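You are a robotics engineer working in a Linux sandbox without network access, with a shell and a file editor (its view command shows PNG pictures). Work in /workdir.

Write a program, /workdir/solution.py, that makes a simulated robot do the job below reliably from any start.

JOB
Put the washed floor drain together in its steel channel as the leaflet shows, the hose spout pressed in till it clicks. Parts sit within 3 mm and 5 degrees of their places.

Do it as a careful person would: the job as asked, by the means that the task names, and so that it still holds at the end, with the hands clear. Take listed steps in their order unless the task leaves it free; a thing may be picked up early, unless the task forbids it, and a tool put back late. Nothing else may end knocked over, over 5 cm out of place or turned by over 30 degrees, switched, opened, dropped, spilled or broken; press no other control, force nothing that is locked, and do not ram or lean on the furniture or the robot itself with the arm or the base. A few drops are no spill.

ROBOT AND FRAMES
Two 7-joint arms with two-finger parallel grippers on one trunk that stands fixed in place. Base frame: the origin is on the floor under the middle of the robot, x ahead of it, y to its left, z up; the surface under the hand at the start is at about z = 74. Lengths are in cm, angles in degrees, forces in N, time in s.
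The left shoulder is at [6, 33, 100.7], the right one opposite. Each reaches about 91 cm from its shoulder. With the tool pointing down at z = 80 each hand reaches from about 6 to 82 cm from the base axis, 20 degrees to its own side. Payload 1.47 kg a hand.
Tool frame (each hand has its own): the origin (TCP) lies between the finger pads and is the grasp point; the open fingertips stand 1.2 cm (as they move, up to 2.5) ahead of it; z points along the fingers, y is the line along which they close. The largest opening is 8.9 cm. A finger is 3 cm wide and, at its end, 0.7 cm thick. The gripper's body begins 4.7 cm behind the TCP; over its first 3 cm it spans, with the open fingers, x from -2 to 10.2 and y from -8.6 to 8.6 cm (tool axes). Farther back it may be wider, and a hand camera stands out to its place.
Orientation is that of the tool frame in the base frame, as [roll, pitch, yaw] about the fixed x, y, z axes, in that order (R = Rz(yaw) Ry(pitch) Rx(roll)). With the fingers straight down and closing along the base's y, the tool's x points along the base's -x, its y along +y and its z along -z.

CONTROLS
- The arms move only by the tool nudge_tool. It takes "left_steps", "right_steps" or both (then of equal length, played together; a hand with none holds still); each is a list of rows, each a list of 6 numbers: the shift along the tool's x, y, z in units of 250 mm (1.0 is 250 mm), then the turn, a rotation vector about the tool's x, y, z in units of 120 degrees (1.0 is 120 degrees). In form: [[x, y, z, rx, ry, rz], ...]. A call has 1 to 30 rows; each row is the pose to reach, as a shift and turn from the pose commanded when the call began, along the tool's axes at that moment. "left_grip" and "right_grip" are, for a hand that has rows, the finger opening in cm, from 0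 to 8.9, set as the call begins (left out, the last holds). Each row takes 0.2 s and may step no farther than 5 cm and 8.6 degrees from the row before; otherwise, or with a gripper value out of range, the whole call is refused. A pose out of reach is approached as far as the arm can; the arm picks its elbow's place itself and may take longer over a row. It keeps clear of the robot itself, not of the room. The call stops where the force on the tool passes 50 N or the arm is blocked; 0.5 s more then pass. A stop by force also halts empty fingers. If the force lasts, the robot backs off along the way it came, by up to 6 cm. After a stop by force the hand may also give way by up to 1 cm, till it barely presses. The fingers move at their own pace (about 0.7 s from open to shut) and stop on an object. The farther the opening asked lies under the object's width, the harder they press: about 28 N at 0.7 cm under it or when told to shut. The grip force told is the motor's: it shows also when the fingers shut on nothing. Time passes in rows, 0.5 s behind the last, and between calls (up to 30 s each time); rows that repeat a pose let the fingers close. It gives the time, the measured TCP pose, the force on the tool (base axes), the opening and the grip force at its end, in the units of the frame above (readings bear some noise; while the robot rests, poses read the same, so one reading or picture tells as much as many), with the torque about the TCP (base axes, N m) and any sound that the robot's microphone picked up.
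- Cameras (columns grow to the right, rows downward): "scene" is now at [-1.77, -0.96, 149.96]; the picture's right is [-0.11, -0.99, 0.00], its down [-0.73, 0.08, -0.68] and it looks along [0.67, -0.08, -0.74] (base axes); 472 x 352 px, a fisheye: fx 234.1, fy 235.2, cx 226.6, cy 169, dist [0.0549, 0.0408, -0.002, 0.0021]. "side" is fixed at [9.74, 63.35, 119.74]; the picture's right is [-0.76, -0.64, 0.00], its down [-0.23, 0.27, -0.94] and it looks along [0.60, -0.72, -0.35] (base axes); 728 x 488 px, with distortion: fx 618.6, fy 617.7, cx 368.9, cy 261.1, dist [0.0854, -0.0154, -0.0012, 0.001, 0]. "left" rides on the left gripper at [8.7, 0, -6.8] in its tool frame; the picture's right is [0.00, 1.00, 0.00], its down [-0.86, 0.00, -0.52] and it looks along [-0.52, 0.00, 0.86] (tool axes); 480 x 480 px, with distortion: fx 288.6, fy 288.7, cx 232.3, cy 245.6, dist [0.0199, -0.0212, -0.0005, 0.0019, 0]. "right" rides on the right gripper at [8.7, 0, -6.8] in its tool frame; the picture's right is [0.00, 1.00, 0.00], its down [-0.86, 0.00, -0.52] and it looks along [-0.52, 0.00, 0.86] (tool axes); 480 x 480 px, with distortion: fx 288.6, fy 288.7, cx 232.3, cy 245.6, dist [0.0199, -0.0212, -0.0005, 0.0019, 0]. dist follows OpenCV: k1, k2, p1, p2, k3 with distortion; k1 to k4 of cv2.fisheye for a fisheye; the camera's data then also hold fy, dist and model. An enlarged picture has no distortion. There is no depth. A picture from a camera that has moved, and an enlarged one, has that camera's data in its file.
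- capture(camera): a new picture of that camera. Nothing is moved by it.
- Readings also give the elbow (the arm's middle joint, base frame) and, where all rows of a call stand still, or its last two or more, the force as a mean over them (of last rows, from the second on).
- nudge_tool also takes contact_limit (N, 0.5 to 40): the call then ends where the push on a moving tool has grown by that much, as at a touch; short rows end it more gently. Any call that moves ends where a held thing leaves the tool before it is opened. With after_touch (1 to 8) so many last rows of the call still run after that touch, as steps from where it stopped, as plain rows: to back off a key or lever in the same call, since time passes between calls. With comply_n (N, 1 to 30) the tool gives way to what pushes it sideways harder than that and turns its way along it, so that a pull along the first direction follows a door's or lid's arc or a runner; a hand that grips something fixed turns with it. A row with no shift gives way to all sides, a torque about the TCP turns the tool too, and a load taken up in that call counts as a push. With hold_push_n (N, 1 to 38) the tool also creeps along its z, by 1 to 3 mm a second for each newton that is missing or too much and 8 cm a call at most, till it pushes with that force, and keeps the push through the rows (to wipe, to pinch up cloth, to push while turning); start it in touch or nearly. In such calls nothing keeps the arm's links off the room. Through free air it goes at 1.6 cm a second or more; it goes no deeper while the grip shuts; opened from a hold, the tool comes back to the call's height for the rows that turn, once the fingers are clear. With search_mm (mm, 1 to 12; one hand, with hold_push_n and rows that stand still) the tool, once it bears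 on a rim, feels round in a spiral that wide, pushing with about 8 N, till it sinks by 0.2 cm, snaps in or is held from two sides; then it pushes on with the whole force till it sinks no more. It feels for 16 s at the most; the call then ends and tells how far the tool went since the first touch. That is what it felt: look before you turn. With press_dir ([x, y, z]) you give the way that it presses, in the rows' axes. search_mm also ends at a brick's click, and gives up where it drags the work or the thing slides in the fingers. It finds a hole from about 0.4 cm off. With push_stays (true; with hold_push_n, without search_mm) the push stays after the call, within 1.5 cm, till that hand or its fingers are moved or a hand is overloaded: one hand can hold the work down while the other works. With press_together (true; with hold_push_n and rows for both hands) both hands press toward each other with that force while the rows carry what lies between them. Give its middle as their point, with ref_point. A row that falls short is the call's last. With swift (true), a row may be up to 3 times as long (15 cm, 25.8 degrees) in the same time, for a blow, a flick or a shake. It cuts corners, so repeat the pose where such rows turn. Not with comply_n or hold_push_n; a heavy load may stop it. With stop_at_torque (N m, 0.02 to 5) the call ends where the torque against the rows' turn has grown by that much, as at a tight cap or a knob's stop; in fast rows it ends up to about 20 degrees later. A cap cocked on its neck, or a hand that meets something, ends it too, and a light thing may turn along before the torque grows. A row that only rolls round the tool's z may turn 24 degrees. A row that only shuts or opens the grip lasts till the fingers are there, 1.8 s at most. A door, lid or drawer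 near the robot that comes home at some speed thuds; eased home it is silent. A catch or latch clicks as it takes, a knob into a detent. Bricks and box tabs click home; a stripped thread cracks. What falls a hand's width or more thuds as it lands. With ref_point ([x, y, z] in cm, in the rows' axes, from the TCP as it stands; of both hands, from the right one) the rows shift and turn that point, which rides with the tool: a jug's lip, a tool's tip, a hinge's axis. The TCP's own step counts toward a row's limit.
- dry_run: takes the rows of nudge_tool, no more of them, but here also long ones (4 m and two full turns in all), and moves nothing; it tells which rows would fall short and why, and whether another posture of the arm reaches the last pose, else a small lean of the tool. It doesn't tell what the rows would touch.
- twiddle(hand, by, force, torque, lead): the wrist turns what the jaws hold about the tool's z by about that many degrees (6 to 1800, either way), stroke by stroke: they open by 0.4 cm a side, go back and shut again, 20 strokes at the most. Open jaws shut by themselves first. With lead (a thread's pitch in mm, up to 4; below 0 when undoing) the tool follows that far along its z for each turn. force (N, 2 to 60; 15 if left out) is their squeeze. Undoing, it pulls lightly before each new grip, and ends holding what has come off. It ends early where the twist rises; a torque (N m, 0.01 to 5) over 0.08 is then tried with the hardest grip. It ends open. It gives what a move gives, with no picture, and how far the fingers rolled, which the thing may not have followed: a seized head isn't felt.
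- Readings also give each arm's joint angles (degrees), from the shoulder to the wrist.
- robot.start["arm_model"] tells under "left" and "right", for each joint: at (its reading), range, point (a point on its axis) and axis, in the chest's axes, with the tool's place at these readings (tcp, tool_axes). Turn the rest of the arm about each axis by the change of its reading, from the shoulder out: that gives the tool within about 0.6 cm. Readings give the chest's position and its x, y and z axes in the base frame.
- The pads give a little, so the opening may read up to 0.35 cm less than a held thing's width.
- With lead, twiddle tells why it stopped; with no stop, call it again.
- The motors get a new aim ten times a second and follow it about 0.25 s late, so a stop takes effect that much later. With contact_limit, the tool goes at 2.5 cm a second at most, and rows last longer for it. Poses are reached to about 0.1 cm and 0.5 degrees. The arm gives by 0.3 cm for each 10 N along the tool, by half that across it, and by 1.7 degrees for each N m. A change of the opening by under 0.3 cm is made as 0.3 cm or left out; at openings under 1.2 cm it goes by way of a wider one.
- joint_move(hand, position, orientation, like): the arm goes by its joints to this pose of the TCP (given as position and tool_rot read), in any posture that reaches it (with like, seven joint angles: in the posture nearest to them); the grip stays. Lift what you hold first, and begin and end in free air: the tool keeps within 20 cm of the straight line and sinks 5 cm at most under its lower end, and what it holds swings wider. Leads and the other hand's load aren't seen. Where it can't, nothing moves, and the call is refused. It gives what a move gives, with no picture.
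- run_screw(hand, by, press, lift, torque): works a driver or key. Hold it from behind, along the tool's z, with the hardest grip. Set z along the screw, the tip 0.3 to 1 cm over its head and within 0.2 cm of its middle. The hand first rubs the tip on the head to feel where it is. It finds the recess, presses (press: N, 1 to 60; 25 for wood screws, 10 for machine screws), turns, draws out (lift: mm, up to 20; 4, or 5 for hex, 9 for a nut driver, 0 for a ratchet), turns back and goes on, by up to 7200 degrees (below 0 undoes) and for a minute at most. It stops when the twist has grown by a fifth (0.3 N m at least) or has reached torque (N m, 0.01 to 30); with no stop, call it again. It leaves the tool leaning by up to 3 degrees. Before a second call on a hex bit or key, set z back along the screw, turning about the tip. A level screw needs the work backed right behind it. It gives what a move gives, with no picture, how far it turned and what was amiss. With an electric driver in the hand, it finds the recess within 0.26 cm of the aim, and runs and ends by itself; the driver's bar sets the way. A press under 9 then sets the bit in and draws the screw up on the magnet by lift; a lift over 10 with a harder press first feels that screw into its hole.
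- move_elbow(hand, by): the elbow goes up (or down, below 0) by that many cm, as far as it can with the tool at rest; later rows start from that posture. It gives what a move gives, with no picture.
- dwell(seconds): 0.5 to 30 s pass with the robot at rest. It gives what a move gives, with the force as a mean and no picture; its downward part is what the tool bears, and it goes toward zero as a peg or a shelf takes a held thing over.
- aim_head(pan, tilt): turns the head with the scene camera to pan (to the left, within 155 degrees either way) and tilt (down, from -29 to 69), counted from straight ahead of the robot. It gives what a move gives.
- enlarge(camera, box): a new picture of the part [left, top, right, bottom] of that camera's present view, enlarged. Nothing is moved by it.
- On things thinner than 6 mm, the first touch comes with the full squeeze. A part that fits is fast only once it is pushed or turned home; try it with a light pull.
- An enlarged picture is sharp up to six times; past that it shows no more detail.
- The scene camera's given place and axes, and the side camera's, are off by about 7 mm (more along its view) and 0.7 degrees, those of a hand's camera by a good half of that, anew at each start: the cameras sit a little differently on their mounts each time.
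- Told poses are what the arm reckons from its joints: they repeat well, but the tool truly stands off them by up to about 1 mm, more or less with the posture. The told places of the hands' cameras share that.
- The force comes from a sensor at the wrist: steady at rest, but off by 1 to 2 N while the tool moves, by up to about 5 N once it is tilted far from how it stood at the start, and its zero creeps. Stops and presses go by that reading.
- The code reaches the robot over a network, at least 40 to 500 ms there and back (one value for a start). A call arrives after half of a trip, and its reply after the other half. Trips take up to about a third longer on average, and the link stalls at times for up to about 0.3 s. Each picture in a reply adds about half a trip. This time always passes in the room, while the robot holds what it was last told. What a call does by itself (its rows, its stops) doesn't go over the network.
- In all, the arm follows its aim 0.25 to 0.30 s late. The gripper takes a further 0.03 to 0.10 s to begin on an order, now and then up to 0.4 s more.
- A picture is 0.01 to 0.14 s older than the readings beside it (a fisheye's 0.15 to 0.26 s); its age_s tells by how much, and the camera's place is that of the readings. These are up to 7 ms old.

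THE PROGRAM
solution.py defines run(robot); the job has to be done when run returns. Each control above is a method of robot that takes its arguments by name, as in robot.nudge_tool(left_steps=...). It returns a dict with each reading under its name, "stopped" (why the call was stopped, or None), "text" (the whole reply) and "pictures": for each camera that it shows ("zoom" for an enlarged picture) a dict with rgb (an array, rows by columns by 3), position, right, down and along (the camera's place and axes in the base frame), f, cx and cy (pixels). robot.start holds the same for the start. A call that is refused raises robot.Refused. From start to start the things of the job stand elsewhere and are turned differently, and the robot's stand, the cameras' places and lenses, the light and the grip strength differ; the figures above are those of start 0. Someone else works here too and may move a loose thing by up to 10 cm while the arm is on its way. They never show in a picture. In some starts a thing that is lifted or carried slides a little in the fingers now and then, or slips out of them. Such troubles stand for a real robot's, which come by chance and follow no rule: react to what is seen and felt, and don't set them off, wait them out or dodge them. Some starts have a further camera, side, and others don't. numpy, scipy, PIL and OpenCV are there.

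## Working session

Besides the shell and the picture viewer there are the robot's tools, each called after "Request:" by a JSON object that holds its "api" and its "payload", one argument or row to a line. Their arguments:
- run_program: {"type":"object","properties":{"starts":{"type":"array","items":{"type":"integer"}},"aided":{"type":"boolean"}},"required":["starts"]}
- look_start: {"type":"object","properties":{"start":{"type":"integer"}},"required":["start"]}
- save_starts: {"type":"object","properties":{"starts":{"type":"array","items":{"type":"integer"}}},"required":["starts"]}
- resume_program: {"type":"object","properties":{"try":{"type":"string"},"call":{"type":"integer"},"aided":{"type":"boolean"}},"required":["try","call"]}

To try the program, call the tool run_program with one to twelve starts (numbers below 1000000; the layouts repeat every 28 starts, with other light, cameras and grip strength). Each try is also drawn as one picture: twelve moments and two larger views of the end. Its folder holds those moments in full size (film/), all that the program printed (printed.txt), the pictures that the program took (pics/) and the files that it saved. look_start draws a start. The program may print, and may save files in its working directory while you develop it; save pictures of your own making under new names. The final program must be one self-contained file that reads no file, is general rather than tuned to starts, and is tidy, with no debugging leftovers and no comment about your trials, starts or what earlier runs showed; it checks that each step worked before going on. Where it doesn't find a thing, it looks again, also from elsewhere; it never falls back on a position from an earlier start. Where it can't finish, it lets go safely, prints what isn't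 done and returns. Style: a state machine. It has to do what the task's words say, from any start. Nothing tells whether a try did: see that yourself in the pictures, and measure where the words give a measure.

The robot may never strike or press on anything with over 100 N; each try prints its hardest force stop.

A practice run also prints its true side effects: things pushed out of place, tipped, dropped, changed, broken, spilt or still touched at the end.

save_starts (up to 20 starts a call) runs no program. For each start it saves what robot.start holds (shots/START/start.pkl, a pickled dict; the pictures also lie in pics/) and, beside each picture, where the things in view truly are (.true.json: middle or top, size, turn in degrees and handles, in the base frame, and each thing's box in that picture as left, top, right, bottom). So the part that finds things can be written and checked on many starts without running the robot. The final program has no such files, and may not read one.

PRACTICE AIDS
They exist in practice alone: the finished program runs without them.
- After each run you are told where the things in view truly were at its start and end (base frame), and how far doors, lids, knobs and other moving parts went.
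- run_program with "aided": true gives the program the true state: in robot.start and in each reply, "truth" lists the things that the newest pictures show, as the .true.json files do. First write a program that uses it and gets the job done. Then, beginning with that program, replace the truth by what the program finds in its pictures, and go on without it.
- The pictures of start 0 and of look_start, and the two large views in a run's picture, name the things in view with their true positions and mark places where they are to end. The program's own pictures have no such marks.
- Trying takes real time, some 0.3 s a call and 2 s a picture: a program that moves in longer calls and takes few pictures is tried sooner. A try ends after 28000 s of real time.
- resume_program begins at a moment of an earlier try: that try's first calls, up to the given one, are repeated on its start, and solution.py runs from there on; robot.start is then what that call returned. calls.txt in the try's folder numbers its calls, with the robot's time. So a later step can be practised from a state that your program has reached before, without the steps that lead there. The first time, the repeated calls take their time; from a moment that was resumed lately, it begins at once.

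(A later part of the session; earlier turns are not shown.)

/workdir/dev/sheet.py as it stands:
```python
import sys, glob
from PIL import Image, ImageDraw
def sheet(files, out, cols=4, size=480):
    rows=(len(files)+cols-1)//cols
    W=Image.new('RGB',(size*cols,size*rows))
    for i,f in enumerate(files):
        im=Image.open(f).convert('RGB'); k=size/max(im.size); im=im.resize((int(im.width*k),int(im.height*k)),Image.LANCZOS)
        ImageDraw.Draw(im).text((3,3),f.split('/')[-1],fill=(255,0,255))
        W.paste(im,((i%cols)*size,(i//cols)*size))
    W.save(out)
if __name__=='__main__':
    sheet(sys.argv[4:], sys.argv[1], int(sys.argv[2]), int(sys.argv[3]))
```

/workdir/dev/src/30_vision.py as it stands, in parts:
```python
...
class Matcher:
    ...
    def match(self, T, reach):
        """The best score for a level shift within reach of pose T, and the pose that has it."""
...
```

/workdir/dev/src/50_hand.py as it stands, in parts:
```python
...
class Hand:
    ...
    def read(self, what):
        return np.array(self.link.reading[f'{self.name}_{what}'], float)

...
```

```bash
cd /workdir; sed -n 322,345p runs/031_start63/log.txt | cut -c1-200; echo ...; sed -n 432,455p runs/031_start63/log.txt | cut -c1-200; cat dev/t7.py; cat dev/t4.py
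```

```text
    v69   | hannel e[-0.06 -0.12  0.04] tilt 0/0 | r trap e[-0.03 -0.12  0.12] tilt 0/0
  c266 nudge r n16 L5 t582 [61.74  3.69 87.11] F [0.3 0.4 0.3] w 5.33 23.9 q [ 21  46  20  69 -15  67  56] 
    v70 0.68  | hannel e[-0.06 -0.12  0.04] tilt 0/0 | r trap e[-0.03 -0.16  0.1 ] tilt 0/0
  c268 nudge r n29 L4.5 t590 [61.73  3.72 82.82] F [0.6 0.5 0.5] w 5.33 23.4 q [ 21  48  19  72 -16  61  57] 
  c269 nudge r n4 t592 [61.73  3.72 82.81] F [0.5 0.3 0.8] w 6.25 0.1 q [ 21  48  19  72 -16  61  57] 
  c270 nudge r n3 t593 [61.62  3.72 85.82] F [0.4 0.4 0.2] w 6.25 0.0 q [ 21  46  19  71 -15  64  57] 
    v71 0.68 0.13  | hannel e[-0.06 -0.12  0.04] tilt 0/0 | r trap e[-0.04 -0.22  0.61] tilt 0/1
  c272 nudge r n6 t595 [61.7   3.81 93.93] F [0.2 0.  0.9] w 6.25 0.0 q [ 23  43  19  61 -14  76  56] 
CHECK odour trap real 682 call 272
  c273 nudge r n6 t597 [62.93  2.3  92.94] F [0.6 0.3 0.5] w 6.25 0.0 q [ 24  45  14  58 -10  78  81] 
    v72   | hannel e[-0.06 -0.12  0.04] tilt 0/0 | r trap e[-0.04 -0.22  0.61] tilt 0/1
  c275 nudge r n11 t600 [62.22  4.15 92.76] F [0.5 0.1 0.6] w 6.25 0.0 q [ 20  49  27  56 -20  80  17] 
  c276 nudge r n11 t603 [61.43  5.99 92.97] F [0.2 0.1 0.6] w 6.25 0.1 q [ 18  52  35  53 -27  82 -44] 
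  TROUBLE the channel is not where it was
    v73 0.35  | hannel e[-0.06 -0.12  0.04] tilt 0/0 | r trap e[-0.04 -0.22  0.61] tilt 0/1
RECOVER odour trap real 688 call 277
  c278 nudge r n10 t606 [ 66.02 -13.68 100.71] F [-0.1  0.9 -0.3] w 6.25 0.1 q [-31  51  60  70   3  78 -89] 
  c279 move_ r n0 t608 [ 66.07 -13.75 100.65] F [-0.1  0.5 -0.2] w 6.25 0.1 q [  -9   38   18   68   34   84 -104] 
    v74 0.46 0.46 0.46 J2.13 J2.13 J2.12 0.46  | hannel e[-0.13 -0.03  0.04] tilt 0/0 | r trap e[-0.04 -0.22  0.61] tilt 0/1
  c281 nudge r n8 t612 [ 59.63  -3.69 100.9 ] F [0.3 0.2 0.1] w 6.25 0.1 q [   7   33   21   68    9   84 -121] 
  c282 nudge r n8 t614 [ 54.02   3.44 104.93] F [0.4 0.1 0.5] w 6.25 0.0 q [  21   29   24   67  -11   86 -136] 
    v75 0.35 0.49 0.48 J1.82 J2.00 J1.99 0.49 0.48  | hannel e[-0.14 -0.08  0.02] tilt 0/0 | r trap e[-0.04 -0.22  0.61] tilt 0/1
FIND odour trap real 701 call 283
  c284 nudge r n9 t619 [59.94  5.36 92.82] F [0.4 0.4 0.5] w 6.25 0.1 q [ 27  43  15  63 -11  76 -95] 
...
    v97 0.65  | hannel e[-0.1  -0.14  0.06] tilt 0/0 | p tube e[-0.04 -0.15  0.02] tilt 0/0
  c351 nudge l n26 L4.5 t753 [61.83  3.57 83.81] F [-0.1  0.2 -0.4] w 5.12 23.9 q [ 22  45  11  72 -12  70 -26] 
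  c352 nudge l n4 t755 [61.82  3.58 83.8 ] F [0.  0.3 0. ] w 6.05 0.1 q [ 22  45  11  72 -12  70 -26] 
  c353 nudge l n3 t756 [61.85  3.6  86.79] F [ 0.   0.5 -0.7] w 6.05 0.1 q [ 22  44  11  70 -11  74 -27] 
    v98 0.61 0.12  | hannel e[-0.1  -0.14  0.06] tilt 0/0 | p tube e[-0.17 -0.27  0.76] tilt 0/1
  c355 nudge l n5 t758 [61.84  3.62 93.75] F [ 0.1  0.3 -0.1] w 6.05 0.1 q [ 22  42  12  62 -11  84 -28] 
CHECK dip tube real 844 call 355
  c356 nudge l n3 t759 [62.62  1.76 93.8 ] F [ 0.1  0.6 -0.4] w 6.05 0.1 q [ 21  38  13  69  -8  74 -27] 
    v99   | hannel e[-0.1  -0.14  0.06] tilt 0/0 | p tube e[-0.17 -0.27  0.76] tilt 0/1
  c358 nudge l n9 t762 [62.86  3.56 93.63] F [ 0.2  0.3 -0.6] w 6.05 0.1 q [25 36  3 71 -2 73 26] 
  c359 nudge l n9 t764 [63.15  5.05 93.92] F [ 0.4  0.4 -0.8] w 6.05 0.0 q [30 35 -5 73  3 72 69] 
  TROUBLE the channel is not where it was
    v100 0.31  | hannel e[-0.1  -0.14  0.06] tilt 0/0 | p tube e[-0.17 -0.27  0.76] tilt 0/1
RECOVER dip tube real 849 call 360
  c361 nudge l n9 t767 [ 61.56  10.83 104.94] F [ 0.3  0.4 -0.8] w 6.05 0.0 q [ 31  26 -13  70   6  85 108] 
    v101 0.35 0.48 0.48 J2.02 J2.13 J2.13 0.48  | hannel e[-0.05 -0.06  0.03] tilt 0/0 | p tube e[-0.17 -0.27  0.76] tilt 0/1
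  c363 nudge l n8 t772 [ 52.9    5.02 102.14] F [ 0.   0.2 -0.1] w 6.05 0.0 q [ 50   9  -8 103 -31  67 104] 
  c364 nudge l n8 t774 [ 44.59  -1.36 100.73] F [ 0.7  0.3 -0.9] w 6.05 0.1 q [ 57  -2  -1 122 -54  56 102] 
    v102 0.31 0.51 0.51 J1.53 J2.02 J2.02 0.51 0.50  | hannel e[-0.06 -0.14 -0.03] tilt 0/0 | p tube e[-0.17 -0.27  0.76] tilt 0/1
FIND dip tube real 859 call 365
  c366 nudge l n6 t778 [51.05 -2.48 89.62] F [ 0.1  0.  -0.6] w 6.05 0.0 q [ 59  22  -8 109 -53  56 116] 
    v103 0.61 0.24 0.25 0.28 0.21 0.60 J2.15 J1.38 J1.62 J1.24 J1.35 J2.14  | hannel e[-0.06 -0.14 -0.03] tilt 0/0 | p tube e[-0.08 -0.27 -0.03] tilt 1/1
  c368 nudge l n8 t782 [56.78  3.09 90.55] F [ 0.1 -0.2 -0.4] w 6.05 0.0 q [ 45  27  -9  94 -22  62 123] 
  c369 nudge l n8 t785 [61.26  5.84 93.03] F [ 0.2  0.2 -0.7] w 6.05 0.1 q [ 32  31  -8  82   4  68 129] 
# planner test: the present part has fallen next to or under the channel
exec(open('/workdir/dev/t4.py').read().split("if __name__")[0])
rng=np.random.default_rng(int(sys.argv[1])); t0=time.time()
while time.time()-t0<float(sys.argv[2]):
    s=rng.integers(14); job=layout(s); i=rng.choice([0,1,2,3,4,7])
    if any(p.pose is None for p in job.parts): continue
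    for j,p in enumerate(job.parts[:i]):
        p.seat=p.kind.seats[-1 if j==5 else 0]; p.pose=job.channel.pose@p.seat; p.done=True
    job.part=p=job.parts[i]; tilt=rng.choice(p.kind.tilts+p.kind.tilts[1:2] if i<7 else (104,104,180))
    T=job.channel.pose@shift(rng.uniform(-18,18),rng.uniform(-11,11),0)@p.kind.resting(tilt,rng.uniform(0,360))
    pts=put(T,p.shape.sparse)
    if Scene(-np.inf,job.others(p)).room(dots(pts)).min()<.25: continue
    p.pose=T; line='%2d %s %d %s out %.1f:'%(s,p.kind.name[-5:],tilt,put(inv(job.channel.pose),p.middle)[:2].round(),beside(put(inv(job.channel.pose)@T,p.shape.sparse)))
    for _ in range(3):
        text,on=describe(job); line+=' '+text
        if not on or on.state is not State.PUT_DOWN: break
        p.pose=on.target; line+=' -> tilt %.0f;'%angle_between(p.pose[:3,2],UP)
    print(line,flush=True)
import glob
for f in sorted(glob.glob('/workdir/dev/src/*.py')): exec(open(f).read())
import pickle, time, sys, json
from types import SimpleNamespace as NS
np.set_printoptions(precision=2,suppress=True,linewidth=170)
NAMES={'floor drain leaflet':'leaflet','drain channel':'channel','drain seal':'seal','drain grate':'grate'}
def layout(s):
    st=pickle.load(open(f'/workdir/shots/{s}/start.pkl','rb')); T={}
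    for f in glob.glob(f'/workdir/shots/{s}/pics/*.true.json'):
        for t in json.load(open(f))['things']: T[(t['name'],tuple(t['centre']))]=t
    for f in glob.glob(f'/workdir/runs/006_start{s}/log.pkl'):
        for e in pickle.load(open(f,'rb')):
            for t in e['truth']:
                if 'leaf' in t['name']: T[('l',0)]=t
    job=Job(NS(start=st))
    for t in T.values():
        k=KINDS[NAMES.get(t['name'],t['name'])]
        if k.name=='leaflet': P=shift(t['centre'][0]-9.65+6.7,t['centre'][1],74)@k.resting(-63,t['yaw']+90)
        else: P=shift(*t['centre'][:2],74)@k.resting(t['tilt'],t['yaw'])
        free=[x for x in (job.leaflet,job.channel,*job.parts) if x.kind is k and x.pose is None]
        if free: free[0].pose=P
    return job
def describe(job):
    t0=time.time()
    try: job.plan()
    except Trouble: return 'NONE %.0fs'%(time.time()-t0),None
    m=job.move
    if m.state is State.MAKE_ROOM:
        was=job.channel.pose; way=unit(m.route[:3,3]); job.shoved+=way*SHOVE; job.place_drain(shift(way*3.4)@was)
        text,on=describe(job); return 'SHOVE '+text,on
    on=job.plan_seat(m.hand,m.grip)
    if np.isinf(on.cost): on=job.plan_regrip(m.hand,m.grip,job.seating_grips(m.hand.other))
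    return '%s %.1f l%d w%.1f t%.1f %s %.0fs'%(m.hand.name[0],m.cost,angle_between(m.target[:3,2],-UP)+.5,m.grip.width,put(m.grip.pose,(0,0,fingertip(m.grip.width)))[2],'' if on.state is State.SEAT else on.state.name,time.time()-t0),on
if __name__=='__main__':
  print({n:len(k.grips) for n,k in KINDS.items()})
  for s in sys.argv[1:]:
    job=layout(s); line='%2s'%s
    for p in job.parts:
        job.part=p; text,on=describe(job); line+=' | %s %s'%(p.kind.name[-4:],text)
        p.seat=on.target if on and on.state is State.SEAT else p.kind.seats[0]
        p.pose=job.channel.pose@p.seat; p.done=True
    print(line,flush=True)
```

```bash
cd /workdir; cat dev/src/30_vision.py; sed -n 150,247p dev/src/10_geometry.py; cat dev/src/20_gripper.py
```

```text
# ---------------------------------------------------------------- seeing

# Warmth and greenness of each colour, counted from the table's own.
TINTS = {'grey': (-0.24, -0.025), 'blue': (-1.2, 0.08), 'green': (-0.24, 0.56), 'yellow': (0.85, 0.34)}
# How far (cm) a fit looks for edges, step by step.
WIDE = (0.8, 0.8, 0.6, 0.6, 0.45, 0.45, 0.3)
COARSE = (0.3, 0.2, 0.2, 0.14, 0.1)
FINE = (0.1, 0.07, 0.05, 0.035, 0.025, 0.025)
# How far a fit may stray from its guess: three shifts (cm), three turns (radians).
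ON_TABLE = (1, 1, 0.01, 0.003, 0.003, 0.3)
LEVEL = (1, 1, 0.1, 0.003, 0.003, 0.3)
ROUGHLY_LEVEL = (1, 1, 1, 0.02, 0.02, 0.3)
LOOSE = (1, 1, 1, 0.3, 0.3, 0.3)
IN_HAND = (0.5, 0.15, 0.3, 0.05, 0.3, 0.1)
# The likeness and the edge that a hidden pixel counts with.
UNKNOWN = (0.3, 0, 0)


def ramp(x, low, high):
    return np.clip((x - low) / (high - low), 0, 1)


def doubled(x, y):
    """A direction as a vector of twice its angle, so that opposite directions agree."""
    return np.stack([x * x - y * y, 2 * x * y], -1)


@dataclass
class Camera:
    """What is learnt about a hand's camera: how it sits on its mount and how the table looks to it."""
    mount: np.ndarray = field(default_factory=lambda: np.eye(4))
    table_tint: np.ndarray = None


class View:
    """A pinhole picture, with the balls of the grippers that may hide things in it."""

    def __init__(self, rgb, told, focus, centre, camera, balls):
        self.rgb, self.told, self.focus, self.centre = rgb, told, focus, np.array(centre, float)
        self.camera, self.balls = camera, balls
        self.size = np.array(rgb.shape[1::-1])
        soft = cv2.GaussianBlur(np.sqrt(rgb.astype(np.float32) + 4) * 16, (0, 0), 0.9)
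        self.slopes = [cv2.Scharr(soft, cv2.CV_32F, *d) / 32 for d in ((1, 0), (0, 1))]

    @classmethod
    def of(cls, picture, camera, balls):
        axes = Rotation.from_matrix(np.array([picture[k] for k in ('right', 'down', 'along')], float).T)
        told = pose(axes.as_matrix(), picture['position'])
        return cls(picture['rgb'], told, picture['f'], (picture['cx'], picture['cy']), camera, balls)

    @property
    def T(self):
        return self.told @ self.camera.mount

    @property
    def eye(self):
        return self.T[:3, 3]

    def project(self, points):
        local = put(inv(self.T), points)
        return local[..., :2] / np.maximum(local[..., 2:], 0.1) * self.focus + self.centre

    def rays(self, pixels):
        flat = (pixels - self.centre) / self.focus
        return unit(np.concatenate([flat, np.ones_like(flat[..., :1])], -1)) @ self.T[:3, :3].T

    def scale(self, point):
        """Pixels to the cm at this point."""
        return self.focus / max(put(inv(self.T), point)[2], 1)

    def shrunk(self, factor):
        size = np.round(self.size * min(factor, 1)).astype(int)
        k = size / self.size
        rgb = cv2.resize(self.rgb, tuple(size), interpolation=cv2.INTER_AREA)
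        return View(rgb, self.told, self.focus * k.mean(), (self.centre + 0.5) * k - 0.5, self.camera, self.balls)

    def tint(self):
        """Warmth, greenness and brightness of every pixel."""
        r, g, b = np.moveaxis(np.log(cv2.GaussianBlur(self.rgb.astype(np.float32), (0, 0), 0.7) + 8), -1, 0)
        return np.stack([r - b, g - (r + b) / 2], -1), (r + g + b) / 3

    def likeness(self, colour):
        """How well each pixel matches a colour, from 0 to 1."""
        tint, light = self.tint()
        if colour == 'printed':
            return ramp(cv2.GaussianBlur(np.abs(light - cv2.medianBlur(light, 5)), (0, 0), 2.5), 0.008, 0.025)
        tint, light = tint - self.camera.table_tint, light - np.percentile(light, 70)
        if colour == 'black':
            return ramp(light, -0.6, -1) * ramp(norm(tint - TINTS['grey'], axis=-1), 0.4, 0.25)
        wanted = np.array(TINTS[colour])
        along = tint @ wanted / (wanted @ wanted)
        across = norm(tint - along[..., None] * wanted, axis=-1)
        if colour == 'grey':
            return ramp(along, 0.3, 0.7) * ramp(along, 2.6, 2) * ramp(across, 0.2, 0.12)
        return ramp(along, 0.25, 0.5) * ramp(across, 0.6 * norm(wanted), 0.4 * norm(wanted))

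    def depth(self, shape, T, rays):
        """The distance to a shape along each ray."""
        return shape.cast(put(inv(T), self.eye), rays.reshape(-1, 3) @ T[:3, :3]).reshape(rays.shape[:-1])

    def covered(self, things=(), seen=None):
        """Which pixels show a gripper or one of these things, unless the seen thing stands before it."""
        mask = np.zeros(self.rgb.shape[:2], np.uint8)
        for ball in self.balls[put(inv(self.T), self.balls[:, :3])[:, 2] > self.balls[:, 3] + 0.5]:
            centre, radius = self.project(ball[:3]), (1.1 * ball[3] + 0.25) * self.scale(ball[:3])
            cv2.circle(mask, tuple(int(v) for v in centre), int(radius) + 1, 1, -1)
        rays = self.rays(np.stack(np.meshgrid(*[np.arange(1, n, 3) for n in self.size]), -1))
        limit = 1e3
        if seen:
            limit = cv2.erode(np.minimum(self.depth(seen.shape, seen.pose, rays), limit), np.ones((5, 5))) - 0.3
        for thing in things:
            hit = (self.depth(thing.shape, thing.pose, rays) < limit).astype(np.uint8)
            mask |= cv2.dilate(cv2.resize(hit, tuple(self.size), interpolation=cv2.INTER_NEAREST), np.ones((3, 3)))
        return mask > 0

    def outline(self, shape, T, others=None):
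        """A shape's edge points, their pixels and the normals there; with others, only those in plain sight."""
        points, tangents = shape.outline(put(inv(T), self.eye))
        points, tangents = put(T, points), tangents @ T[:3, :3].T
        pixels = self.project(points)
        along = (self.project(points + 0.01 * tangents) - pixels) * 100
        keep = norm(along, axis=1) > 0.3 * self.scale(put(T, shape.middle))
        if others is not None:
            keep &= ((pixels > 4) & (pixels < self.size - 5)).all(1)
            keep[keep] = in_sight(self.eye, points[keep], self.balls, others)
        return points[keep], pixels[keep], unit(along[keep]) @ np.array([[0, 1], [-1, 0]])

    def nearest_edges(self, pixels, normals, blur):
        """The offset to the picture's edges along each normal, and how surely there is one within blur pixels."""
        offsets = np.arange(-int(3 * blur + 3), int(3 * blur + 3) + 1)
        at = (pixels[:, None] + offsets[:, None] * normals[:, None]).astype(np.float32)
        gx, gy = (cv2.remap(slope, at[..., 0], at[..., 1], cv2.INTER_LINEAR) for slope in self.slopes)
        nx, ny = normals.T[..., None, None]
        across, along = norm(gx * nx + gy * ny, axis=2), norm(gy * nx - gx * ny, axis=2)
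        before, here, after = across[:, :-2], across[:, 1:-1], across[:, 2:]
        peak = (here > before) & (here >= after) & (here > 2 * along[:, 1:-1])
        offset = offsets[1:-1] + peak * 0.5 * (before - after) / np.minimum(before - 2 * here + after, -1e-6)
        weight = peak * here ** 2 / (here ** 2 + 16) * np.exp(-0.5 * (offset / blur) ** 2)
        total = weight.sum(1)
        return (weight * offset).sum(1) / (total + 1e-9), total / (total + 0.3)


def in_sight(eye, points, balls, things):
    """Which points are hidden from eye by none of the balls and none of the things."""
    rays, distance = unit(points - eye), norm(points - eye, axis=1)
    away = balls[:, :3] - eye
    away, radius = away[norm(away, axis=1) > balls[:, 3]], balls[norm(away, axis=1) > balls[:, 3], 3]
    along = rays @ away.T
    grazed = (away ** 2).sum(1) - along ** 2 < (radius + 0.08) ** 2
    shown = ~(grazed & (along > 0) & (along < distance[:, None])).any(1)
    for thing in things:
        to = put(thing.pose, thing.shape.middle) - eye
        near = shown & (to @ to - (rays @ to) ** 2 < thing.shape.radius ** 2)
        depth = thing.shape.cast(put(inv(thing.pose), eye), rays[near] @ thing.pose[:3, :3])
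        shown[near] = depth > distance[near] - 0.1
    return shown


def fit(shape, T, views, others=(), spread=ON_TABLE, blurs=COARSE + FINE, axes=np.eye(3), camera=None):
    """Draws a pose onto the edges in the views; returns it and how much of its outline the pictures bear out.

    spread counts along axes. If a camera is given, its mount is fitted along with the pose.
    """
    middle, frame = put(T, shape.middle), np.kron(np.eye(4), axes)
    prior = frame @ np.diag(np.r_[spread, [0.5] * 3, [0.01] * 3] ** -2.0) @ frame.T
    x, now, support = np.zeros(12), T, 0
    mount = camera.mount if camera else None
    for blur in blurs:
        H, g, found = prior.copy(), -prior @ x, []
        for view in views:
            points, pixels, normals = view.outline(shape, now, others)
            if len(points) < 12:
                continue
            sigma = max(0.7, blur * view.scale(middle))
            offset, sure = view.nearest_edges(pixels, normals, sigma)
            local = put(inv(view.T), points)
            push = np.c_[normals, -(normals * local[:, :2]).sum(1) / local[:, 2]] * view.focus / local[:, 2:]
            world = push @ view.T[:3, :3].T
            J = np.c_[world, np.cross(points - middle - x[:3], world), -push, -np.cross(local, push)]
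            J[:, 6:] *= camera is not None
            weight = sure * 20 / max(len(points), 100) / sigma ** 2
            H, g = H + J.T @ (J * weight[:, None]), g + J.T @ (weight * offset)
            found.append(sure)
        x += np.linalg.solve(H, g)
        now = shift(middle) @ twist(x[:6]) @ shift(-middle) @ T
        support = np.concatenate(found).mean() if found else 0
        if camera:
            camera.mount = mount @ twist(x[6:])
    return now, support


def best_fit(shape, guesses, views, others, spread, axes=np.eye(3)):
    """The best of the fits from these guesses, reaching near and far for edges; the first one wins a near tie."""
    fits = [fit(shape, T, views, others, spread, blurs + FINE, axes)
            for T, blurs in product(guesses, (COARSE, WIDE + COARSE))]
    best = max(fits, key=lambda result: result[1])[0]
    fits += [fit(shape, best @ shift(x, 0, 0), views, others, spread, axes=axes) for x in shape.echoes]
    return max(fits, key=lambda result: result[1] + 0.01 * (result is fits[0]))


class Matcher:
    """Slides drawings of one kind of thing over a shrunk view, and scores colour and edges together."""

    def __init__(self, view, kind, near, masked=(), seen=None):
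        self.shape = kind.shape
        self.view = view = view.shrunk(np.interp(self.shape.radius, (3, 6, 17), (6, 4.5, 2)) / view.scale(near))
        gx, gy = view.slopes
        edges = doubled(gx, gy).sum(2) / ((gx ** 2 + gy ** 2).sum(2) + 25)[..., None]
        self.maps = np.dstack([view.likeness(kind.colour), cv2.GaussianBlur(edges, (0, 0), 0.6)]).astype(np.float32)
        self.maps[view.covered(masked, seen)] = UNKNOWN

    def spots(self, area, count):
        """The points of a grid around which the colour is densest."""
        columns, rows = np.moveaxis(self.view.project(area), -1, 0).astype(np.float32)
        seen = cv2.remap(self.maps[..., 0], columns, rows, cv2.INTER_LINEAR)
        sigma = 0.4 * self.shape.radius / norm(area[0, 1] - area[0, 0])
        heap = cv2.GaussianBlur(seen, (0, 0), sigma) - 0.6 * cv2.GaussianBlur(seen, (0, 0), 2 * sigma)
        peaks = (heap == cv2.dilate(heap, np.ones((2 * int(sigma) + 1,) * 2))) & (heap > 0.06)
        return area[peaks][np.argsort(-heap[peaks])[:count]]

    def match(self, T, reach):
        """The best score for a level shift within reach of pose T, and the pose that has it."""
        view, middle = self.view, put(T, self.shape.middle)
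        pixels = view.project(put(T, self.shape.sparse))
        low, high = np.floor(pixels.min(0)).astype(int) - 6, np.ceil(pixels.max(0)).astype(int) + 7
        if (high - low).max() > 250:
            return 0, T
        grid = np.stack(np.meshgrid(*map(np.arange, low, high)), -1)
        inside = np.isfinite(view.depth(self.shape, T, view.rays(grid))).astype(np.float32)
        ring = cv2.dilate(inside, np.ones((5, 5))) - inside
        drawing = np.zeros(inside.shape + (3,), np.float32)
        drawing[..., 0] = inside / (inside.sum() + 1) - ring / (ring.sum() + 1)
        _, pixels, normals = view.outline(self.shape, T)
        column, row = np.clip(np.round(pixels).astype(int) - low, 0, high - low - 1).T
        np.add.at(drawing[..., 1:], (row, column), 1.5 * doubled(*normals.T) / max(len(row), 1))
        margin = int(reach * view.scale(middle))
        size = tuple(high - low + 2 * margin)
        window = cv2.warpAffine(self.maps, np.c_[np.eye(2), margin - low], size, borderValue=UNKNOWN)
        _, score, _, best = cv2.minMaxLoc(cv2.matchTemplate(window, drawing, cv2.TM_CCORR))
        ray = view.rays(view.project(middle) + best - margin)
        return score, shift(view.eye + ray * (middle - view.eye)[2] / ray[2] - middle) @ T

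    def best(self, poses, reach):
        """The best match for a group of poses."""
        matches = sorted((self.match(T, reach) for T in poses), key=lambda match: -match[0])
        return max((self.match(T, 0.2 * self.shape.radius) for _, T in matches[:3]), key=lambda match: match[0])


def judge(kind, T, views, others=()):
    """How well the views bear out a thing at this pose, by colour and by edges."""
    middle, scores = put(T, kind.shape.middle), []
    for view in views:
        shown = len(view.outline(kind.shape, T, others)[0]) / max(len(view.outline(kind.shape, T)[0]), 1)
        if shown > 0.3:
            support = fit(kind.shape, T, [view], others, LOOSE, FINE)[1] * min(shown / 0.7, 1)
            scores.append(Matcher(view, kind, middle, others, Thing(kind, T)).match(T, 0.5)[0] + support)
    return np.mean(scores) if scores else 0


def search(kind, view, around, reach, others=(), spread=ON_TABLE, count=4):
    """Poses in which a thing may rest within reach of a point, on the level surface through that point."""
    matcher, grid = Matcher(view, kind, around, others), np.arange(-reach, reach, 0.5)
    area = around + np.stack(np.meshgrid(grid, grid, put(kind.rests[0][0], kind.shape.middle)[2]), -1)[:, :, 0]
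    matches = [matcher.best(shift(*spot[:2], around[2]) @ rests, 0.5 * kind.shape.radius)
               for spot, rests in product(matcher.spots(area, count), kind.rests)]
    return [best_fit(kind.shape, [T], [view], others, spread)[0] for score, T in matches if score > 0.45]


def search_tumbled(kind, view, middles, reach, others, count=8):
    """Poses in which a thing may lie anyhow, with its middle near one of these points."""
    matcher = Matcher(view, kind, np.mean(middles, axis=0))
    matches = [matcher.best(shift(middle) @ tumbles, reach) for middle, tumbles in product(middles, kind.tumbles)]
    matches = sorted(matches, key=lambda match: -match[0])[:count]
    return [best_fit(kind.shape, [T], [view], others, LOOSE)[0] for _, T in matches]


def fit_mount(camera, shape, views, poses):
    """Finds the mount that makes a thing's poses in single views agree; returns its pose."""
    corners = shape.middle + shape.half * list(product(SIDES, repeat=3))
    seen = [put(inv(view.T) @ T, corners) for view, T in zip(views, poses)]

    def misfit(x):
        wanted = put(poses[0] @ twist(x[:6]), corners)
        errors = [put(view.told @ twist(x[6:]), points) - wanted for view, points in zip(views, seen)]
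        return np.r_[np.ravel(errors), 0.2 * x[6:9], 10 * x[9:]]

    x = least_squares(misfit, np.zeros(12), loss='soft_l1', f_scale=0.1).x
    camera.mount = twist(x[6:])
    return flattened(poses[0] @ twist(x[:6]))
        edges = [self.edges]
        for r0, z0, r1, z1 in self.segments:
            if z1 - z0 > 0.35:
                grazing = (r0 + (r1 - r0) / (z1 - z0) * (eye[2] - z0)) / max(norm(eye[:2]), 1e-6)
                for side in SIDES if abs(grazing) < 1 else ():
                    a = np.arctan2(eye[1], eye[0]) + side * np.arccos(grazing)
                    ends = np.array([(r * np.cos(a), r * np.sin(a), z) for r, z in ((r0, z0), (r1, z1))])
                    edges.append(self._line(*ends, 0.25))
        points, tangents = (np.vstack(column) for column in zip(*edges))
        shown = self.cast(eye, unit(points - eye)) > norm(points - eye, axis=1) - 0.08
        return points[shown], tangents[shown]

    def room(self, centres, radii, limit):
        """How far each ball stays from the surface, told up to limit."""
        room = np.full(radii.shape, float(limit))
        near = (np.abs(centres - self.middle) - self.half).max(-1) < radii + limit
        for group in (near & (radii < 1.05), near & (radii >= 1.05)):
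            if group.any():
                distance = self.tree.query(centres[group], distance_upper_bound=radii[group].max() + limit, eps=0.03)[0]
                room[group] = np.minimum(distance - radii[group], limit)
        return room

    def cast(self, eye, rays):
        """How far each ray from eye goes till it meets the body."""
        (x, y, z), (u, v, w) = eye, rays.T[..., None]
        r0, z0, r1, z1 = self.segments.T
        flat = np.abs(z1 - z0) < 1e-3
        with np.errstate(all='ignore'):
            t = (z0[flat] - z) / w
            r = np.hypot(x + t * u, y + t * v)
            hits = [np.where((r - r0[flat]) * (r - r1[flat]) <= 0, t, -1)]
            slope = ((r1 - r0) / (z1 - z0))[~flat]
            r = r0[~flat] + slope * (z - z0[~flat])
            a, b, c = u * u + v * v - (slope * w) ** 2, x * u + y * v - r * slope * w, x * x + y * y - r * r
            for side in SIDES:
                t = (side * np.sqrt(b * b - a * c) - b) / a
                hits.append(np.where((z + t * w - z0[~flat]) * (z + t * w - z1[~flat]) <= 0, t, -1))
            near, far = -np.inf, np.inf
            for i, d in enumerate((u, v, w)):
                t0, t1 = (self.blocks[:, i] - eye[i]) / d, (self.blocks[:, i + 3] - eye[i]) / d
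                near, far = np.maximum(near, np.minimum(t0, t1)), np.minimum(far, np.maximum(t0, t1))
            hits.append(np.where((near < far) & (np.hypot(x + near * u, y + near * v) >= self.blocks[:, 6]), near, -1))
        hits = np.hstack(hits)
        return np.where(hits > 0, hits, np.inf).min(1)


def channel_shape():
    lines = (rectangle(15, 6, 10.65) + rectangle(15, 6, 7.05) + uprights(15, 6, 7.05, 10.65)
             + rectangle(14.85, 5.85, 10.65) + rectangle(14.6, 5.6, 10.35) + rectangle(13.75, 5.6, 7.45))
    blocks = [block(15, 6, 7.05, 7.45, bore=4.8)]
    for s in SIDES:
        blocks += [block(15, 0.075, 7.05, 10.65, (0, s * 5.925)), block(15, 0.2, 7.05, 10.35, (0, s * 5.8)),
                   block(0.075, 6, 7.05, 10.65, (s * 14.925, 0)), block(0.2, 6, 7.05, 10.35, (s * 14.8, 0)),
                   block(0.625, 6, 7.05, 9.95, (s * 14.375, 0))]
        lines += [((s * x, -5.6, 9.95), (s * x, 5.6, 9.95)) for x in (13.75, 14.6)]
    for s, t in product(SIDES, SIDES):
        blocks += [block(0.4, 0.4, 0, 7.05, (s * 12.5, t * 4.7)), block(1.15, 1.15, 0, 0.8, (s * 12.5, t * 4.7))]
        for side in SIDES:
            inner, outer = s * 8.8 + side * 0.745, s * 8.8 + side * 1.03
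            lines += [((inner, t * 5.1, 7.45), (inner, t * 5.1, 9.35)), ((outer, t * 5.1, 7.45), (outer, t * 5.1, 9.6))]
    sump = [(2.85, 4.85), (2.85, 0.75), (2.45, 0.75), (2.45, 5.1), (2.6, 5.25), (4.8, 5.25), (4.8, 7.45)]
    return Shape([(5.2, 7.05), (5.2, 4.85)] + sump, blocks, lines)


def comb_shape():
    blocks = [block(0.7, 5.55, 0, 0.28), block(0.7, 1, 0, 2.25)]
    lines = (rectangle(0.7, 5.55, 0) + uprights(0.7, 5.55, 0, 2.05)
             + rectangle(0.7, 1, 2.25) + uprights(0.7, 1, 0.28, 2.25))
    for s in SIDES:
        blocks.append(block(0.7, 0.175, 0, 2.05, (0, s * 5.375)))
        lines += rectangle(0.7, 0.175, 2.05, (0, s * 5.375))
        for x in (-0.7, 0.7):
            lines += [((x, s, 0.28), (x, s * 5.2, 0.28)), ((x, s * 5.2, 0.28), (x, s * 5.2, 2.05))]
        blocks += [block(0.13, 0.13, 0, 1.95, (0, s * (1.5 + 0.64 * i))) for i in range(6)]
    return Shape((), blocks, lines)


def grate_shape():
    lines = rectangle(14.52, 5.52, 0.3) + rectangle(14.52, 5.52, 0)
    for s, t, i, edge in product(SIDES, SIDES, range(10), (-0.21, 0.21)):
        x = s * (3.2 + 1.05 * i) + edge
        lines.append(((x, t * 1.7, 0.3), (x, t * 3.2, 0.3)))
    collar = [(2, 0.3), (2, 1.9), (1.9, 2), (1.65, 2), (1.5, 1.85), (1.5, 0)]
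    return Shape(collar, [block(14.52, 5.52, 0, 0.3, bore=1.5)], lines, echoes=(-2.1, -1.05, 1.05, 2.1))


CHANNEL, COMB, GRATE = channel_shape(), comb_shape(), grate_shape()
SEAL = Shape([(2.1, 0), (2.3, 0), (2.4, 0.1), (2.4, 1.6), (2.9, 1.6), (2.9, 2.3), (2.8, 2.4), (2.3, 2.4), (2.1, 2.2),
              (2.1, 0)])
TRAP = Shape([(0, 0), (1.9, 0), (2.05, 0.15), (2.05, 4.4), (2.7, 4.4), (2.7, 5.16), (2.6, 5.26), (1.96, 5.26),
              (1.76, 5.06), (1.76, 0.3), (0, 0.3)])
TUBE = Shape([(0.9, 0), (1.2, 0), (1.2, 2.3), (1.7, 3.2), (1.7, 4), (2.6, 4), (2.6, 4.7), (2.5, 4.8), (1.7, 4.8),
              (1.5, 4.6), (1.5, 3.2), (0.9, 2.3), (0.9, 0)])
BASKET = Shape([(0, 0), (1.45, 0), (1.45, 0.75), (2.7, 0.75), (2.7, 1.8), (2.46, 1.8), (2.46, 0.93), (1.2, 0.93),
                (1.2, 0.2), (0.38, 0.2), (0.38, 1.72), (0.7, 1.72), (0.7, 2.6), (0.6, 2.7), (0, 2.7)])
SPOUT = Shape([(0.9, 0), (1.3, 0), (1.45, 0.15), (1.45, 1.2), (2.1, 1.2), (2.1, 1.9), (1.9, 2.1), (1.55, 2.1),
               (1.45, 3.3), (1.3, 4.5), (1.15, 5.7), (0.9, 5.7), (0.9, 0)])
LEAFLET = Shape((), [block(14.85, 21, -0.3, 0)], rectangle(14.85, 21, 0), spacing=0.6)


# ---------------------------------------------------------------- the gripper

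WIDEST = 8.9


def fingertip(width):
    """How far the fingertips stand ahead of the tool's origin at this opening."""
    return np.sqrt(30.25 - (width / 2 - 0.9) ** 2) - 3


@lru_cache(None)
def gripper(width):
    """The gripper, its camera and the wrist as balls (x, y, z, radius) in the tool's frame."""
    tip, half = fingertip(width), width / 2
    elbow = np.interp(width, (0, 5.8, 8.9), (4.2, 6.7, 7.7)), np.interp(width, (0, 5.8, 8.9), (-4, -5.4, -6.8))
    rods = [((0.5, 0, -9), (0, 0, -14), 3.4), ((0, 0, -15), (0, 0, -26), 4.1), ((3.5, 0, -13), (8, 0, -9), 1),
            ((-4.3, -1, -9.5), (-4.3, 1, -9.5), 1.7), ((-4.3, -1, -11), (-4.3, 1, -11), 1.7),
            ((8.7, 0, -7.7), (8.7, 0, -9), 2.1), ((0.5, -3.3, -8.5), (0.5, 3.3, -8.5), 2.9)]
    rods += [((x, -4.4, -5.5), (x, 4.4, -5.5), 1) for x in (-1.3, 0.5, 2.3)]
    for s in SIDES:
        pad, backing = s * (half + 0.33), s * (half + 0.87)
        rods += [((x, pad, tip - 0.34), (x, pad, tip - 3.8), 0.33) for x in (-1.2, -0.6, 0, 0.6, 1.2)]
        rods += [((-1.25, s * (half + y), tip - 0.12), (1.25, s * (half + y), tip - 0.12), 0.12) for y in (0.12, 0.54)]
        rods += [((x, backing, tip - 1), (x, backing, tip - 3.8), 0.43) for x in (-0.4, 0.4)]
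        rods += [((x, s * (half + 0.8), tip - 4.5), (x, s * elbow[0], elbow[1]), 0.85) for x in (-0.6, 0.6)]
    return np.array([(*p, r) for a, b, r in rods for p in steps(a, b, max(r, 0.5))])


def fingertips(heading, lean, width):
    """The tool's pose in which the fingertips bear on a level surface at the origin."""
    return aim(heading, lean) @ shift(1.15 * bool(lean), 0, -fingertip(width))


def pad_margin(points, width):
    """How far the pads, closed to this width, could be off before their edges met one of these points."""
    x, y, z = np.abs(points[:, 0]), np.abs(points[:, 1]) - width / 2, points[:, 2] - fingertip(width)
    margin = np.hypot(np.maximum(x - 1.15, 0), np.maximum(z + 0.4, 0)) - 0.4
    return margin[(y > 0.12) & (y < 0.8)].min(initial=np.inf)


def sweep(*widths):
    return np.vstack([gripper(round(width, 1)) for width in widths])


def dots(points, radius=0):
    return np.c_[points, np.full(len(points), radius)]


def placed(balls, T):
    """Balls carried along to pose T, or to each of a stack of poses."""
    centres = put(T, balls[:, :3])
    return np.concatenate([centres, np.broadcast_to(balls[:, 3:], centres.shape[:-1] + (1,))], -1)


def gap(a, b):
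    return (cdist(a[:, :3], b[:, :3]) - a[:, 3:] - b[:, 3]).min()
```

```bash
cd /workdir; python - <<'E'
import glob,re
import numpy as np
rows={}
for f in sorted(glob.glob('runs/02[2-9]*/log.txt')+glob.glob('runs/03*/log.txt')):
    st=None; L=open(f).read().split('\n'); out=[]
    for i,l in enumerate(L):
        m=re.match(r'([A-Z_]+) (.*) real',l)
        if m: st=m.group(1); part=m.group(2); k=0
        m=re.match(r'    v(\d+) ([^|]*)',l)
        if m and st=='CHECK':
            v=m.group(2).split()
            if v: out.append('%s:%s'%(part[-4:],'/'.join(x[1:] for x in v[:2])))
    print(f[5:17],' '.join(out))
E
```

```text
022_start10/ seal:.61/.62 seal:.62/.65 trap:.65/.67 tube:.62/.60 sket:.64/.59 comb:.59/.49 comb:.59/.52 rate:.52/.60 pout:.74/.51 pout:.74/.51
022_start11/ seal:.52/.63 seal:.51/.65 trap:.52/.63 tube:.58/.57 sket:.42/.53 comb:.50/.50 comb:.57/.52 rate:.60/.64 pout:.74/.47 pout:.72/.48
022_start8/l seal:.46/.51 seal:.42/.53 trap:.58/.58 tube:.48/.52 sket:.46/.42 comb:.53/.41 comb:.58/.47
022_start9/l seal:.56/.61 seal:.60/.67 seal:.60/.67 trap:.57/.65 tube:.56/.58 sket:.55/.55 comb:.60/.53 comb:.58/.54 rate:.59/.62 pout:.74/.45 pout:.74/.45
023_start8/l rate:.53/.58 pout:.55/.35 pout:.42/.49 pout:.38/.46
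024_start12/ seal:.56/.56 seal:.54/.60 trap:.56/.58 tube:.61/.56 sket:.58/.50
024_start13/ seal:.57/.67 seal:.56/.68 seal:.56/.65 trap:.58/.65 tube:.60/.63 sket:.62/.57 comb:.57/.55 comb:.58/.54
024_start37/ seal:.50/.64 seal:.52/.65
024_start38/ seal:.55/.63 seal:.65/.70 trap:.59/.67 tube:.67/.62 sket:.60/.55 comb:.57/.48 comb:.62/.48 rate:.59/.64 pout:.73/.64 pout:.73/.62
025_start12/ comb:.56/.48 comb:.52/.48 rate:.56/.59 pout:.71/.60 pout:.71/.59
026_start37/ trap:.57/.63 tube:.60/.60 sket:.63/.56 comb:.57/.52 comb:.59/.52 rate:.60/.61 pout:.70/.57 pout:.68/.58
027_start28/ seal:.53/.62 seal:.57/.63 seal:.58/.63 trap:.57/.62 tube:.56/.57 sket:.61/.53 comb:.55/.51 comb:.52/.49 rate:.54/.61 pout:.70/.60 pout:.71/.60
027_start29/ seal:.58/.65 seal:.60/.65 seal:.56/.67 trap:.54/.55 tube:.59/.47 sket:.61/.50 comb:.49/.56 comb:.58/.54 rate:.54/.63 pout:.71/.61 pout:.68/.62
027_start30/ seal:.63/.66 seal:.65/.68 trap:.63/.63 tube:.64/.58 sket:.67/.57 comb:.57/.54 comb:.60/.53 rate:.57/.59 pout:.72/.63 pout:.71/.61
027_start32/ seal:.54/.60 seal:.58/.62 seal:.53/.61 trap:.58/.65 trap:.59/.64 tube:.57/.58 sket:.58/.54 comb:.57/.47 comb:.57/.49 rate:.60/.61 pout:.68/.63 pout:.66/.59
028_start30/ 
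029_start31/ seal:.58/.67 seal:.58/.67 seal:.56/.70 trap:.56/.68 tube:.59/.60 sket:.58/.56 comb:.52/.50 comb:.51/.49 rate:.54/.58 pout:.72/.64 pout:.68/.62
029_start33/ seal:.58/.67 seal:.49/.67 trap:.61/.69 tube:.57/.60 sket:.59/.56 comb:.56/.54 comb:.57/.51 rate:.58/.62 pout:.72/.64 pout:.71/.64
029_start34/ seal:.57/.59 seal:.61/.62 trap:.62/.63 tube:.65/.59 sket:.61/.55 comb:.57/.48 comb:.50/.42 rate:.55/.59 pout:.68/.61 pout:.70/.62
029_start35/ seal:.54/.61 seal:.53/.61 trap:.60/.69 tube:.57/.62 sket:.62/.57 comb:.59/.50 comb:.61/.54 rate:.58/.62 pout:.68/.63 pout:.68/.65 pout:.71/.63
029_start36/ seal:.58/.60 seal:.51/.62 trap:.53/.46 tube:.56/.54 sket:.57/.55 comb:.56/.41 comb:.50/.44 rate:.60/.61 pout:.71/.60 pout:.65/.60
029_start39/ seal:.56/.66 seal:.59/.67 seal:.61/.70 trap:.62/.69 tube:.59/.62 sket:.60/.58 comb:.60/.55 comb:.60/.58 rate:.60/.64 pout:.70/.63 pout:.72/.63
029_start40/ seal:.49/.50 seal:.48/.45 trap:.54/.61 tube:.46/.41 sket:.46/.42 comb:.57/.46 comb:.48/.48 rate:.55/.62 pout:.51/.44 pout:.40/.50
029_start41/ seal:.49/.61 seal:.56/.66 trap:.55/.63 tube:.56/.58 sket:.58/.57 comb:.56/.49 comb:.59/.54 rate:.59/.63 pout:.70/.62 pout:.70/.62
029_start56/ seal:.57/.68 seal:.56/.70 trap:.57/.65 tube:.55/.60 sket:.61/.55 comb:.60/.53 comb:.58/.55
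029_start57/ seal:.54/.58 seal:.48/.56 trap:.58/.64 tube:.59/.49 sket:.61/.52 comb:.52/.52 comb:.57/.53 rate:.58/.64 pout:.71/.62 pout:.66/.61
029_start58/ seal:.60/.60 seal:.59/.62 trap:.57/.54 tube:.64/.56 sket:.60/.53 comb:.57/.51 comb:.60/.49 rate:.62/.63 pout:.59/.58 pout:.61/.58
029_start60/ seal:.49/.56 seal:.51/.54 seal:.48/.58 trap:.58/.69 tube:.57/.60 sket:.61/.59 comb:.52/.53 comb:.61/.53 rate:.58/.63 pout:.71/.65 pout:.69/.63
030_start56/ rate:.63/.64 pout:.71/.64 pout:.70/.60
031_start59/ seal:.46/.53 seal:.43/.62 seal:.51/.61 trap:.52/.58 tube:.37/.47 sket:.48/.53 comb:.50/.48 comb:.55/.55 rate:.52/.56
031_start61/ seal:.46/.55 seal:.54/.59 trap:.41/.55 tube:.54/.51 sket:.52/.48 comb:.51/.45 comb:.53/.48 rate:.53/.60 pout:.64/.53 pout:.65/.55
031_start62/ seal:.60/.65 seal:.54/.66 trap:.65/.65 tube:.63/.58 sket:.64/.56 comb:.61/.44 comb:.59/.45 rate:.61/.61 pout:.66/.57 pout:.69/.61
031_start63/ seal:.52/.58 seal:.48/.60 seal:.45/.57 trap:.35 trap:.52/.57 tube:.31 tube:.37/.46 tube:.42/.50 sket:.42/.47 comb:.48/.60 comb:.50/.54 rate:.57/.59 pout:.67/.49 pout:.71/.61
031_start64/ seal:.50/.55 seal:.53/.58 trap:.51/.49 tube:.53/.51 sket:.42/.48 comb:.51/.46 comb:.51/.43 comb:.48/.44 rate:.54/.59
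031_start67/ 
```

```bash
cd /workdir; python dev/sheet.py /tmp/a.png 4 400 runs/031_start63/v072.jpg runs/031_start63/v073.jpg runs/031_start63/v099.jpg runs/031_start63/v100.jpg runs/031_start67/v021.jpg runs/031_start67/v022.jpg runs/031_start67/v023.jpg runs/031_start67/v020.jpg
```

```text
(no output)
```

View /tmp/a.png

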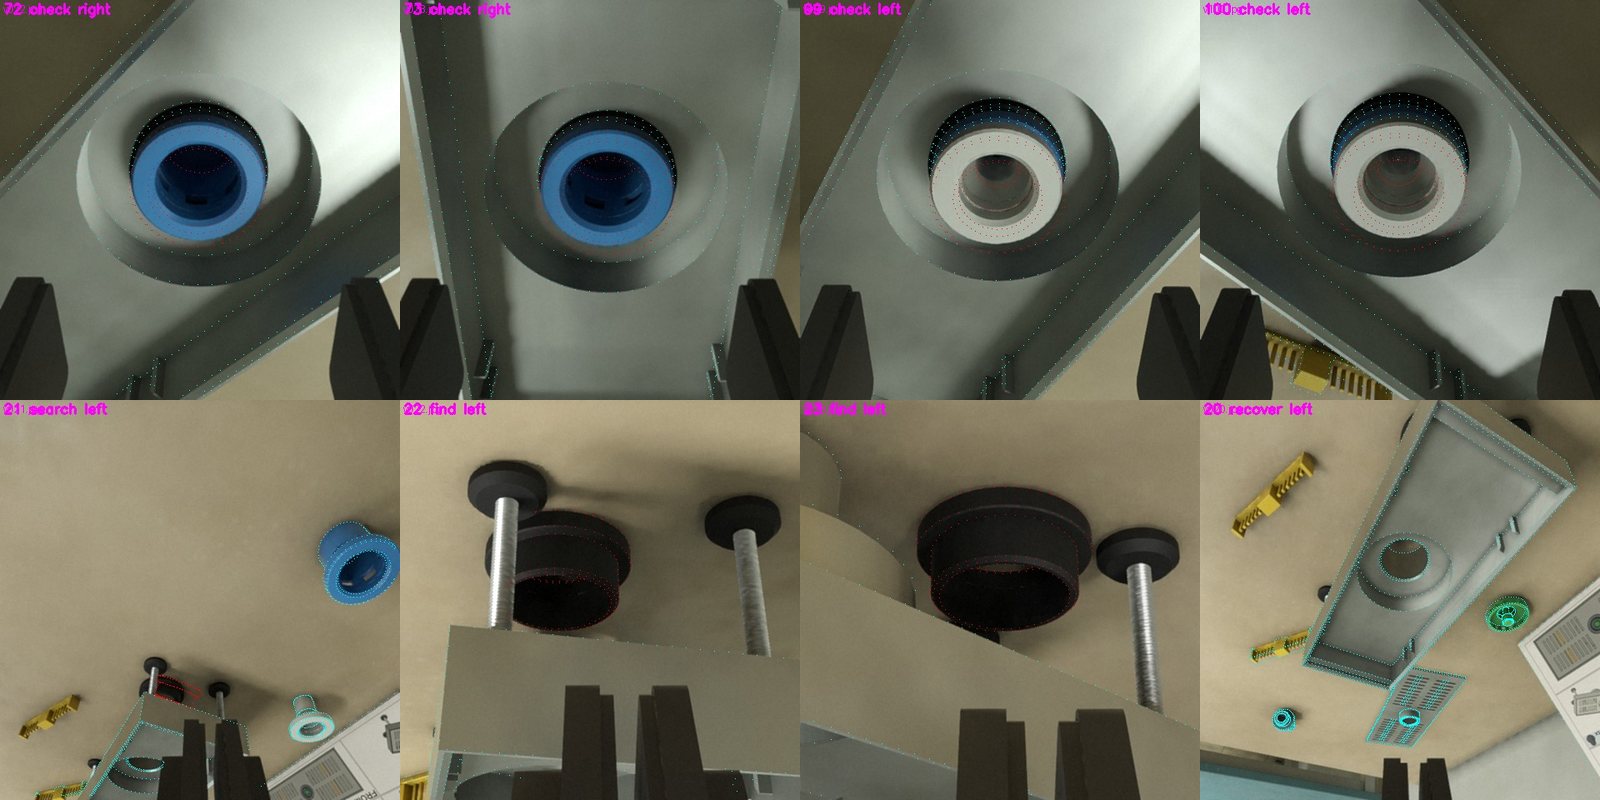

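```bash
cd /workdir; (OMP_NUM_THREADS=1 python dev/t7.py 11 420 > /tmp/t7a.txt 2>&1 &) ; OMP_NUM_THREADS=1 python dev/t7.py 12 420 > /tmp/t7b.txt 2>&1; sleep 45; cat /tmp/t7a.txt /tmp/t7b.txt | wc -l; cat /tmp/t7a.txt /tmp/t7b.txt | grep NONE; echo; cat /tmp/t7a.txt /tmp/t7b.txt | grep -c SHOVE;  cat /tmp/t7a.txt /tmp/t7b.txt | grep -v NONE | head -20
```

```text
44
 8  comb 90 [-13.  -1.] out -5.7: NONE 0s
 1  comb 90 [8. 1.] out -5.9: NONE 1s
 8  comb 90 [-14.  -2.] out -5.5: NONE 0s

13
 1 seal 72 [  4. -10.] out 1.7: l 5.8 l18 w2.4 t1.2 HAND_OVER 11s
 6  tube 71 [-15.  -8.] out 0.3: l 10.3 l22 w5.9 t2.1 HAND_OVER 17s
13  comb 90 [17. -7.] out -0.4: SHOVE l 5.9 l8 w2.0 t1.0 HAND_OVER 6s
 8  comb 180 [-17.  -7.] out 1.6: l 6.4 l30 w1.4 t1.3 HAND_OVER 6s
 4 seal 72 [  7. -10.] out 0.8: r 5.7 l18 w2.4 t1.2 HAND_OVER 12s
 2 spout 104 [-7. -4.] out -4.2: SHOVE r 5.9 l1 w4.2 t1.8 HAND_OVER 5s
 5 seal 180 [-11. -10.] out 0.8: r 6.8 l22 w0.9 t1.0 HAND_OVER 12s
10 spout 180 [-17.   7.] out 0.1: r 6.3 l15 w4.2 t2.9 HAND_OVER 13s
 9 seal 180 [-7.  5.] out -3.9: SHOVE l 31.6 l12 w5.8 t1.9 HAND_OVER 40s
 5 spout 104 [-6. -1.] out -6.0: SHOVE r 5.9 l1 w4.2 t1.8 HAND_OVER 6s
13 spout 180 [-17. -10.] out 1.5: l 6.8 l45 w4.2 t3.0 HAND_OVER 5s
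13  trap 0 [9. 1.] out -6.0: SHOVE l 13.0 l60 w5.4 t3.8 PUT_DOWN 81s -> tilt 0; l 0.4 l0 w5.4 t4.2  1s
11 spout 180 [10.  9.] out 1.3: r 7.7 l0 w4.2 t3.0 HAND_OVER 3s
 7 asket 0 [-2.  6.] out -2.4: SHOVE l 2.0 l0 w1.4 t2.0  8s
 2  trap 81 [-17.  -3.] out -1.8: l 7.9 l42 w4.1 t1.5 HAND_OVER 18s
 2 asket 90 [ 5. -7.] out -1.2: l 9.0 l21 w2.7 t1.3 HAND_OVER 27s
 7 seal 0 [-10. -10.] out 1.3: r 0.7 l8 w1.4 t1.2  5s
 8 spout 104 [ 5. -4.] out -5.1: SHOVE l 5.6 l1 w4.2 t1.9 HAND_OVER 7s
13  tube 0 [ 6. -8.] out -0.1: l 1.6 l8 w5.2 t3.7  13s
 4 spout 180 [ 1. -9.] out 0.6: r 5.4 l15 w4.2 t2.9 HAND_OVER 13s
```

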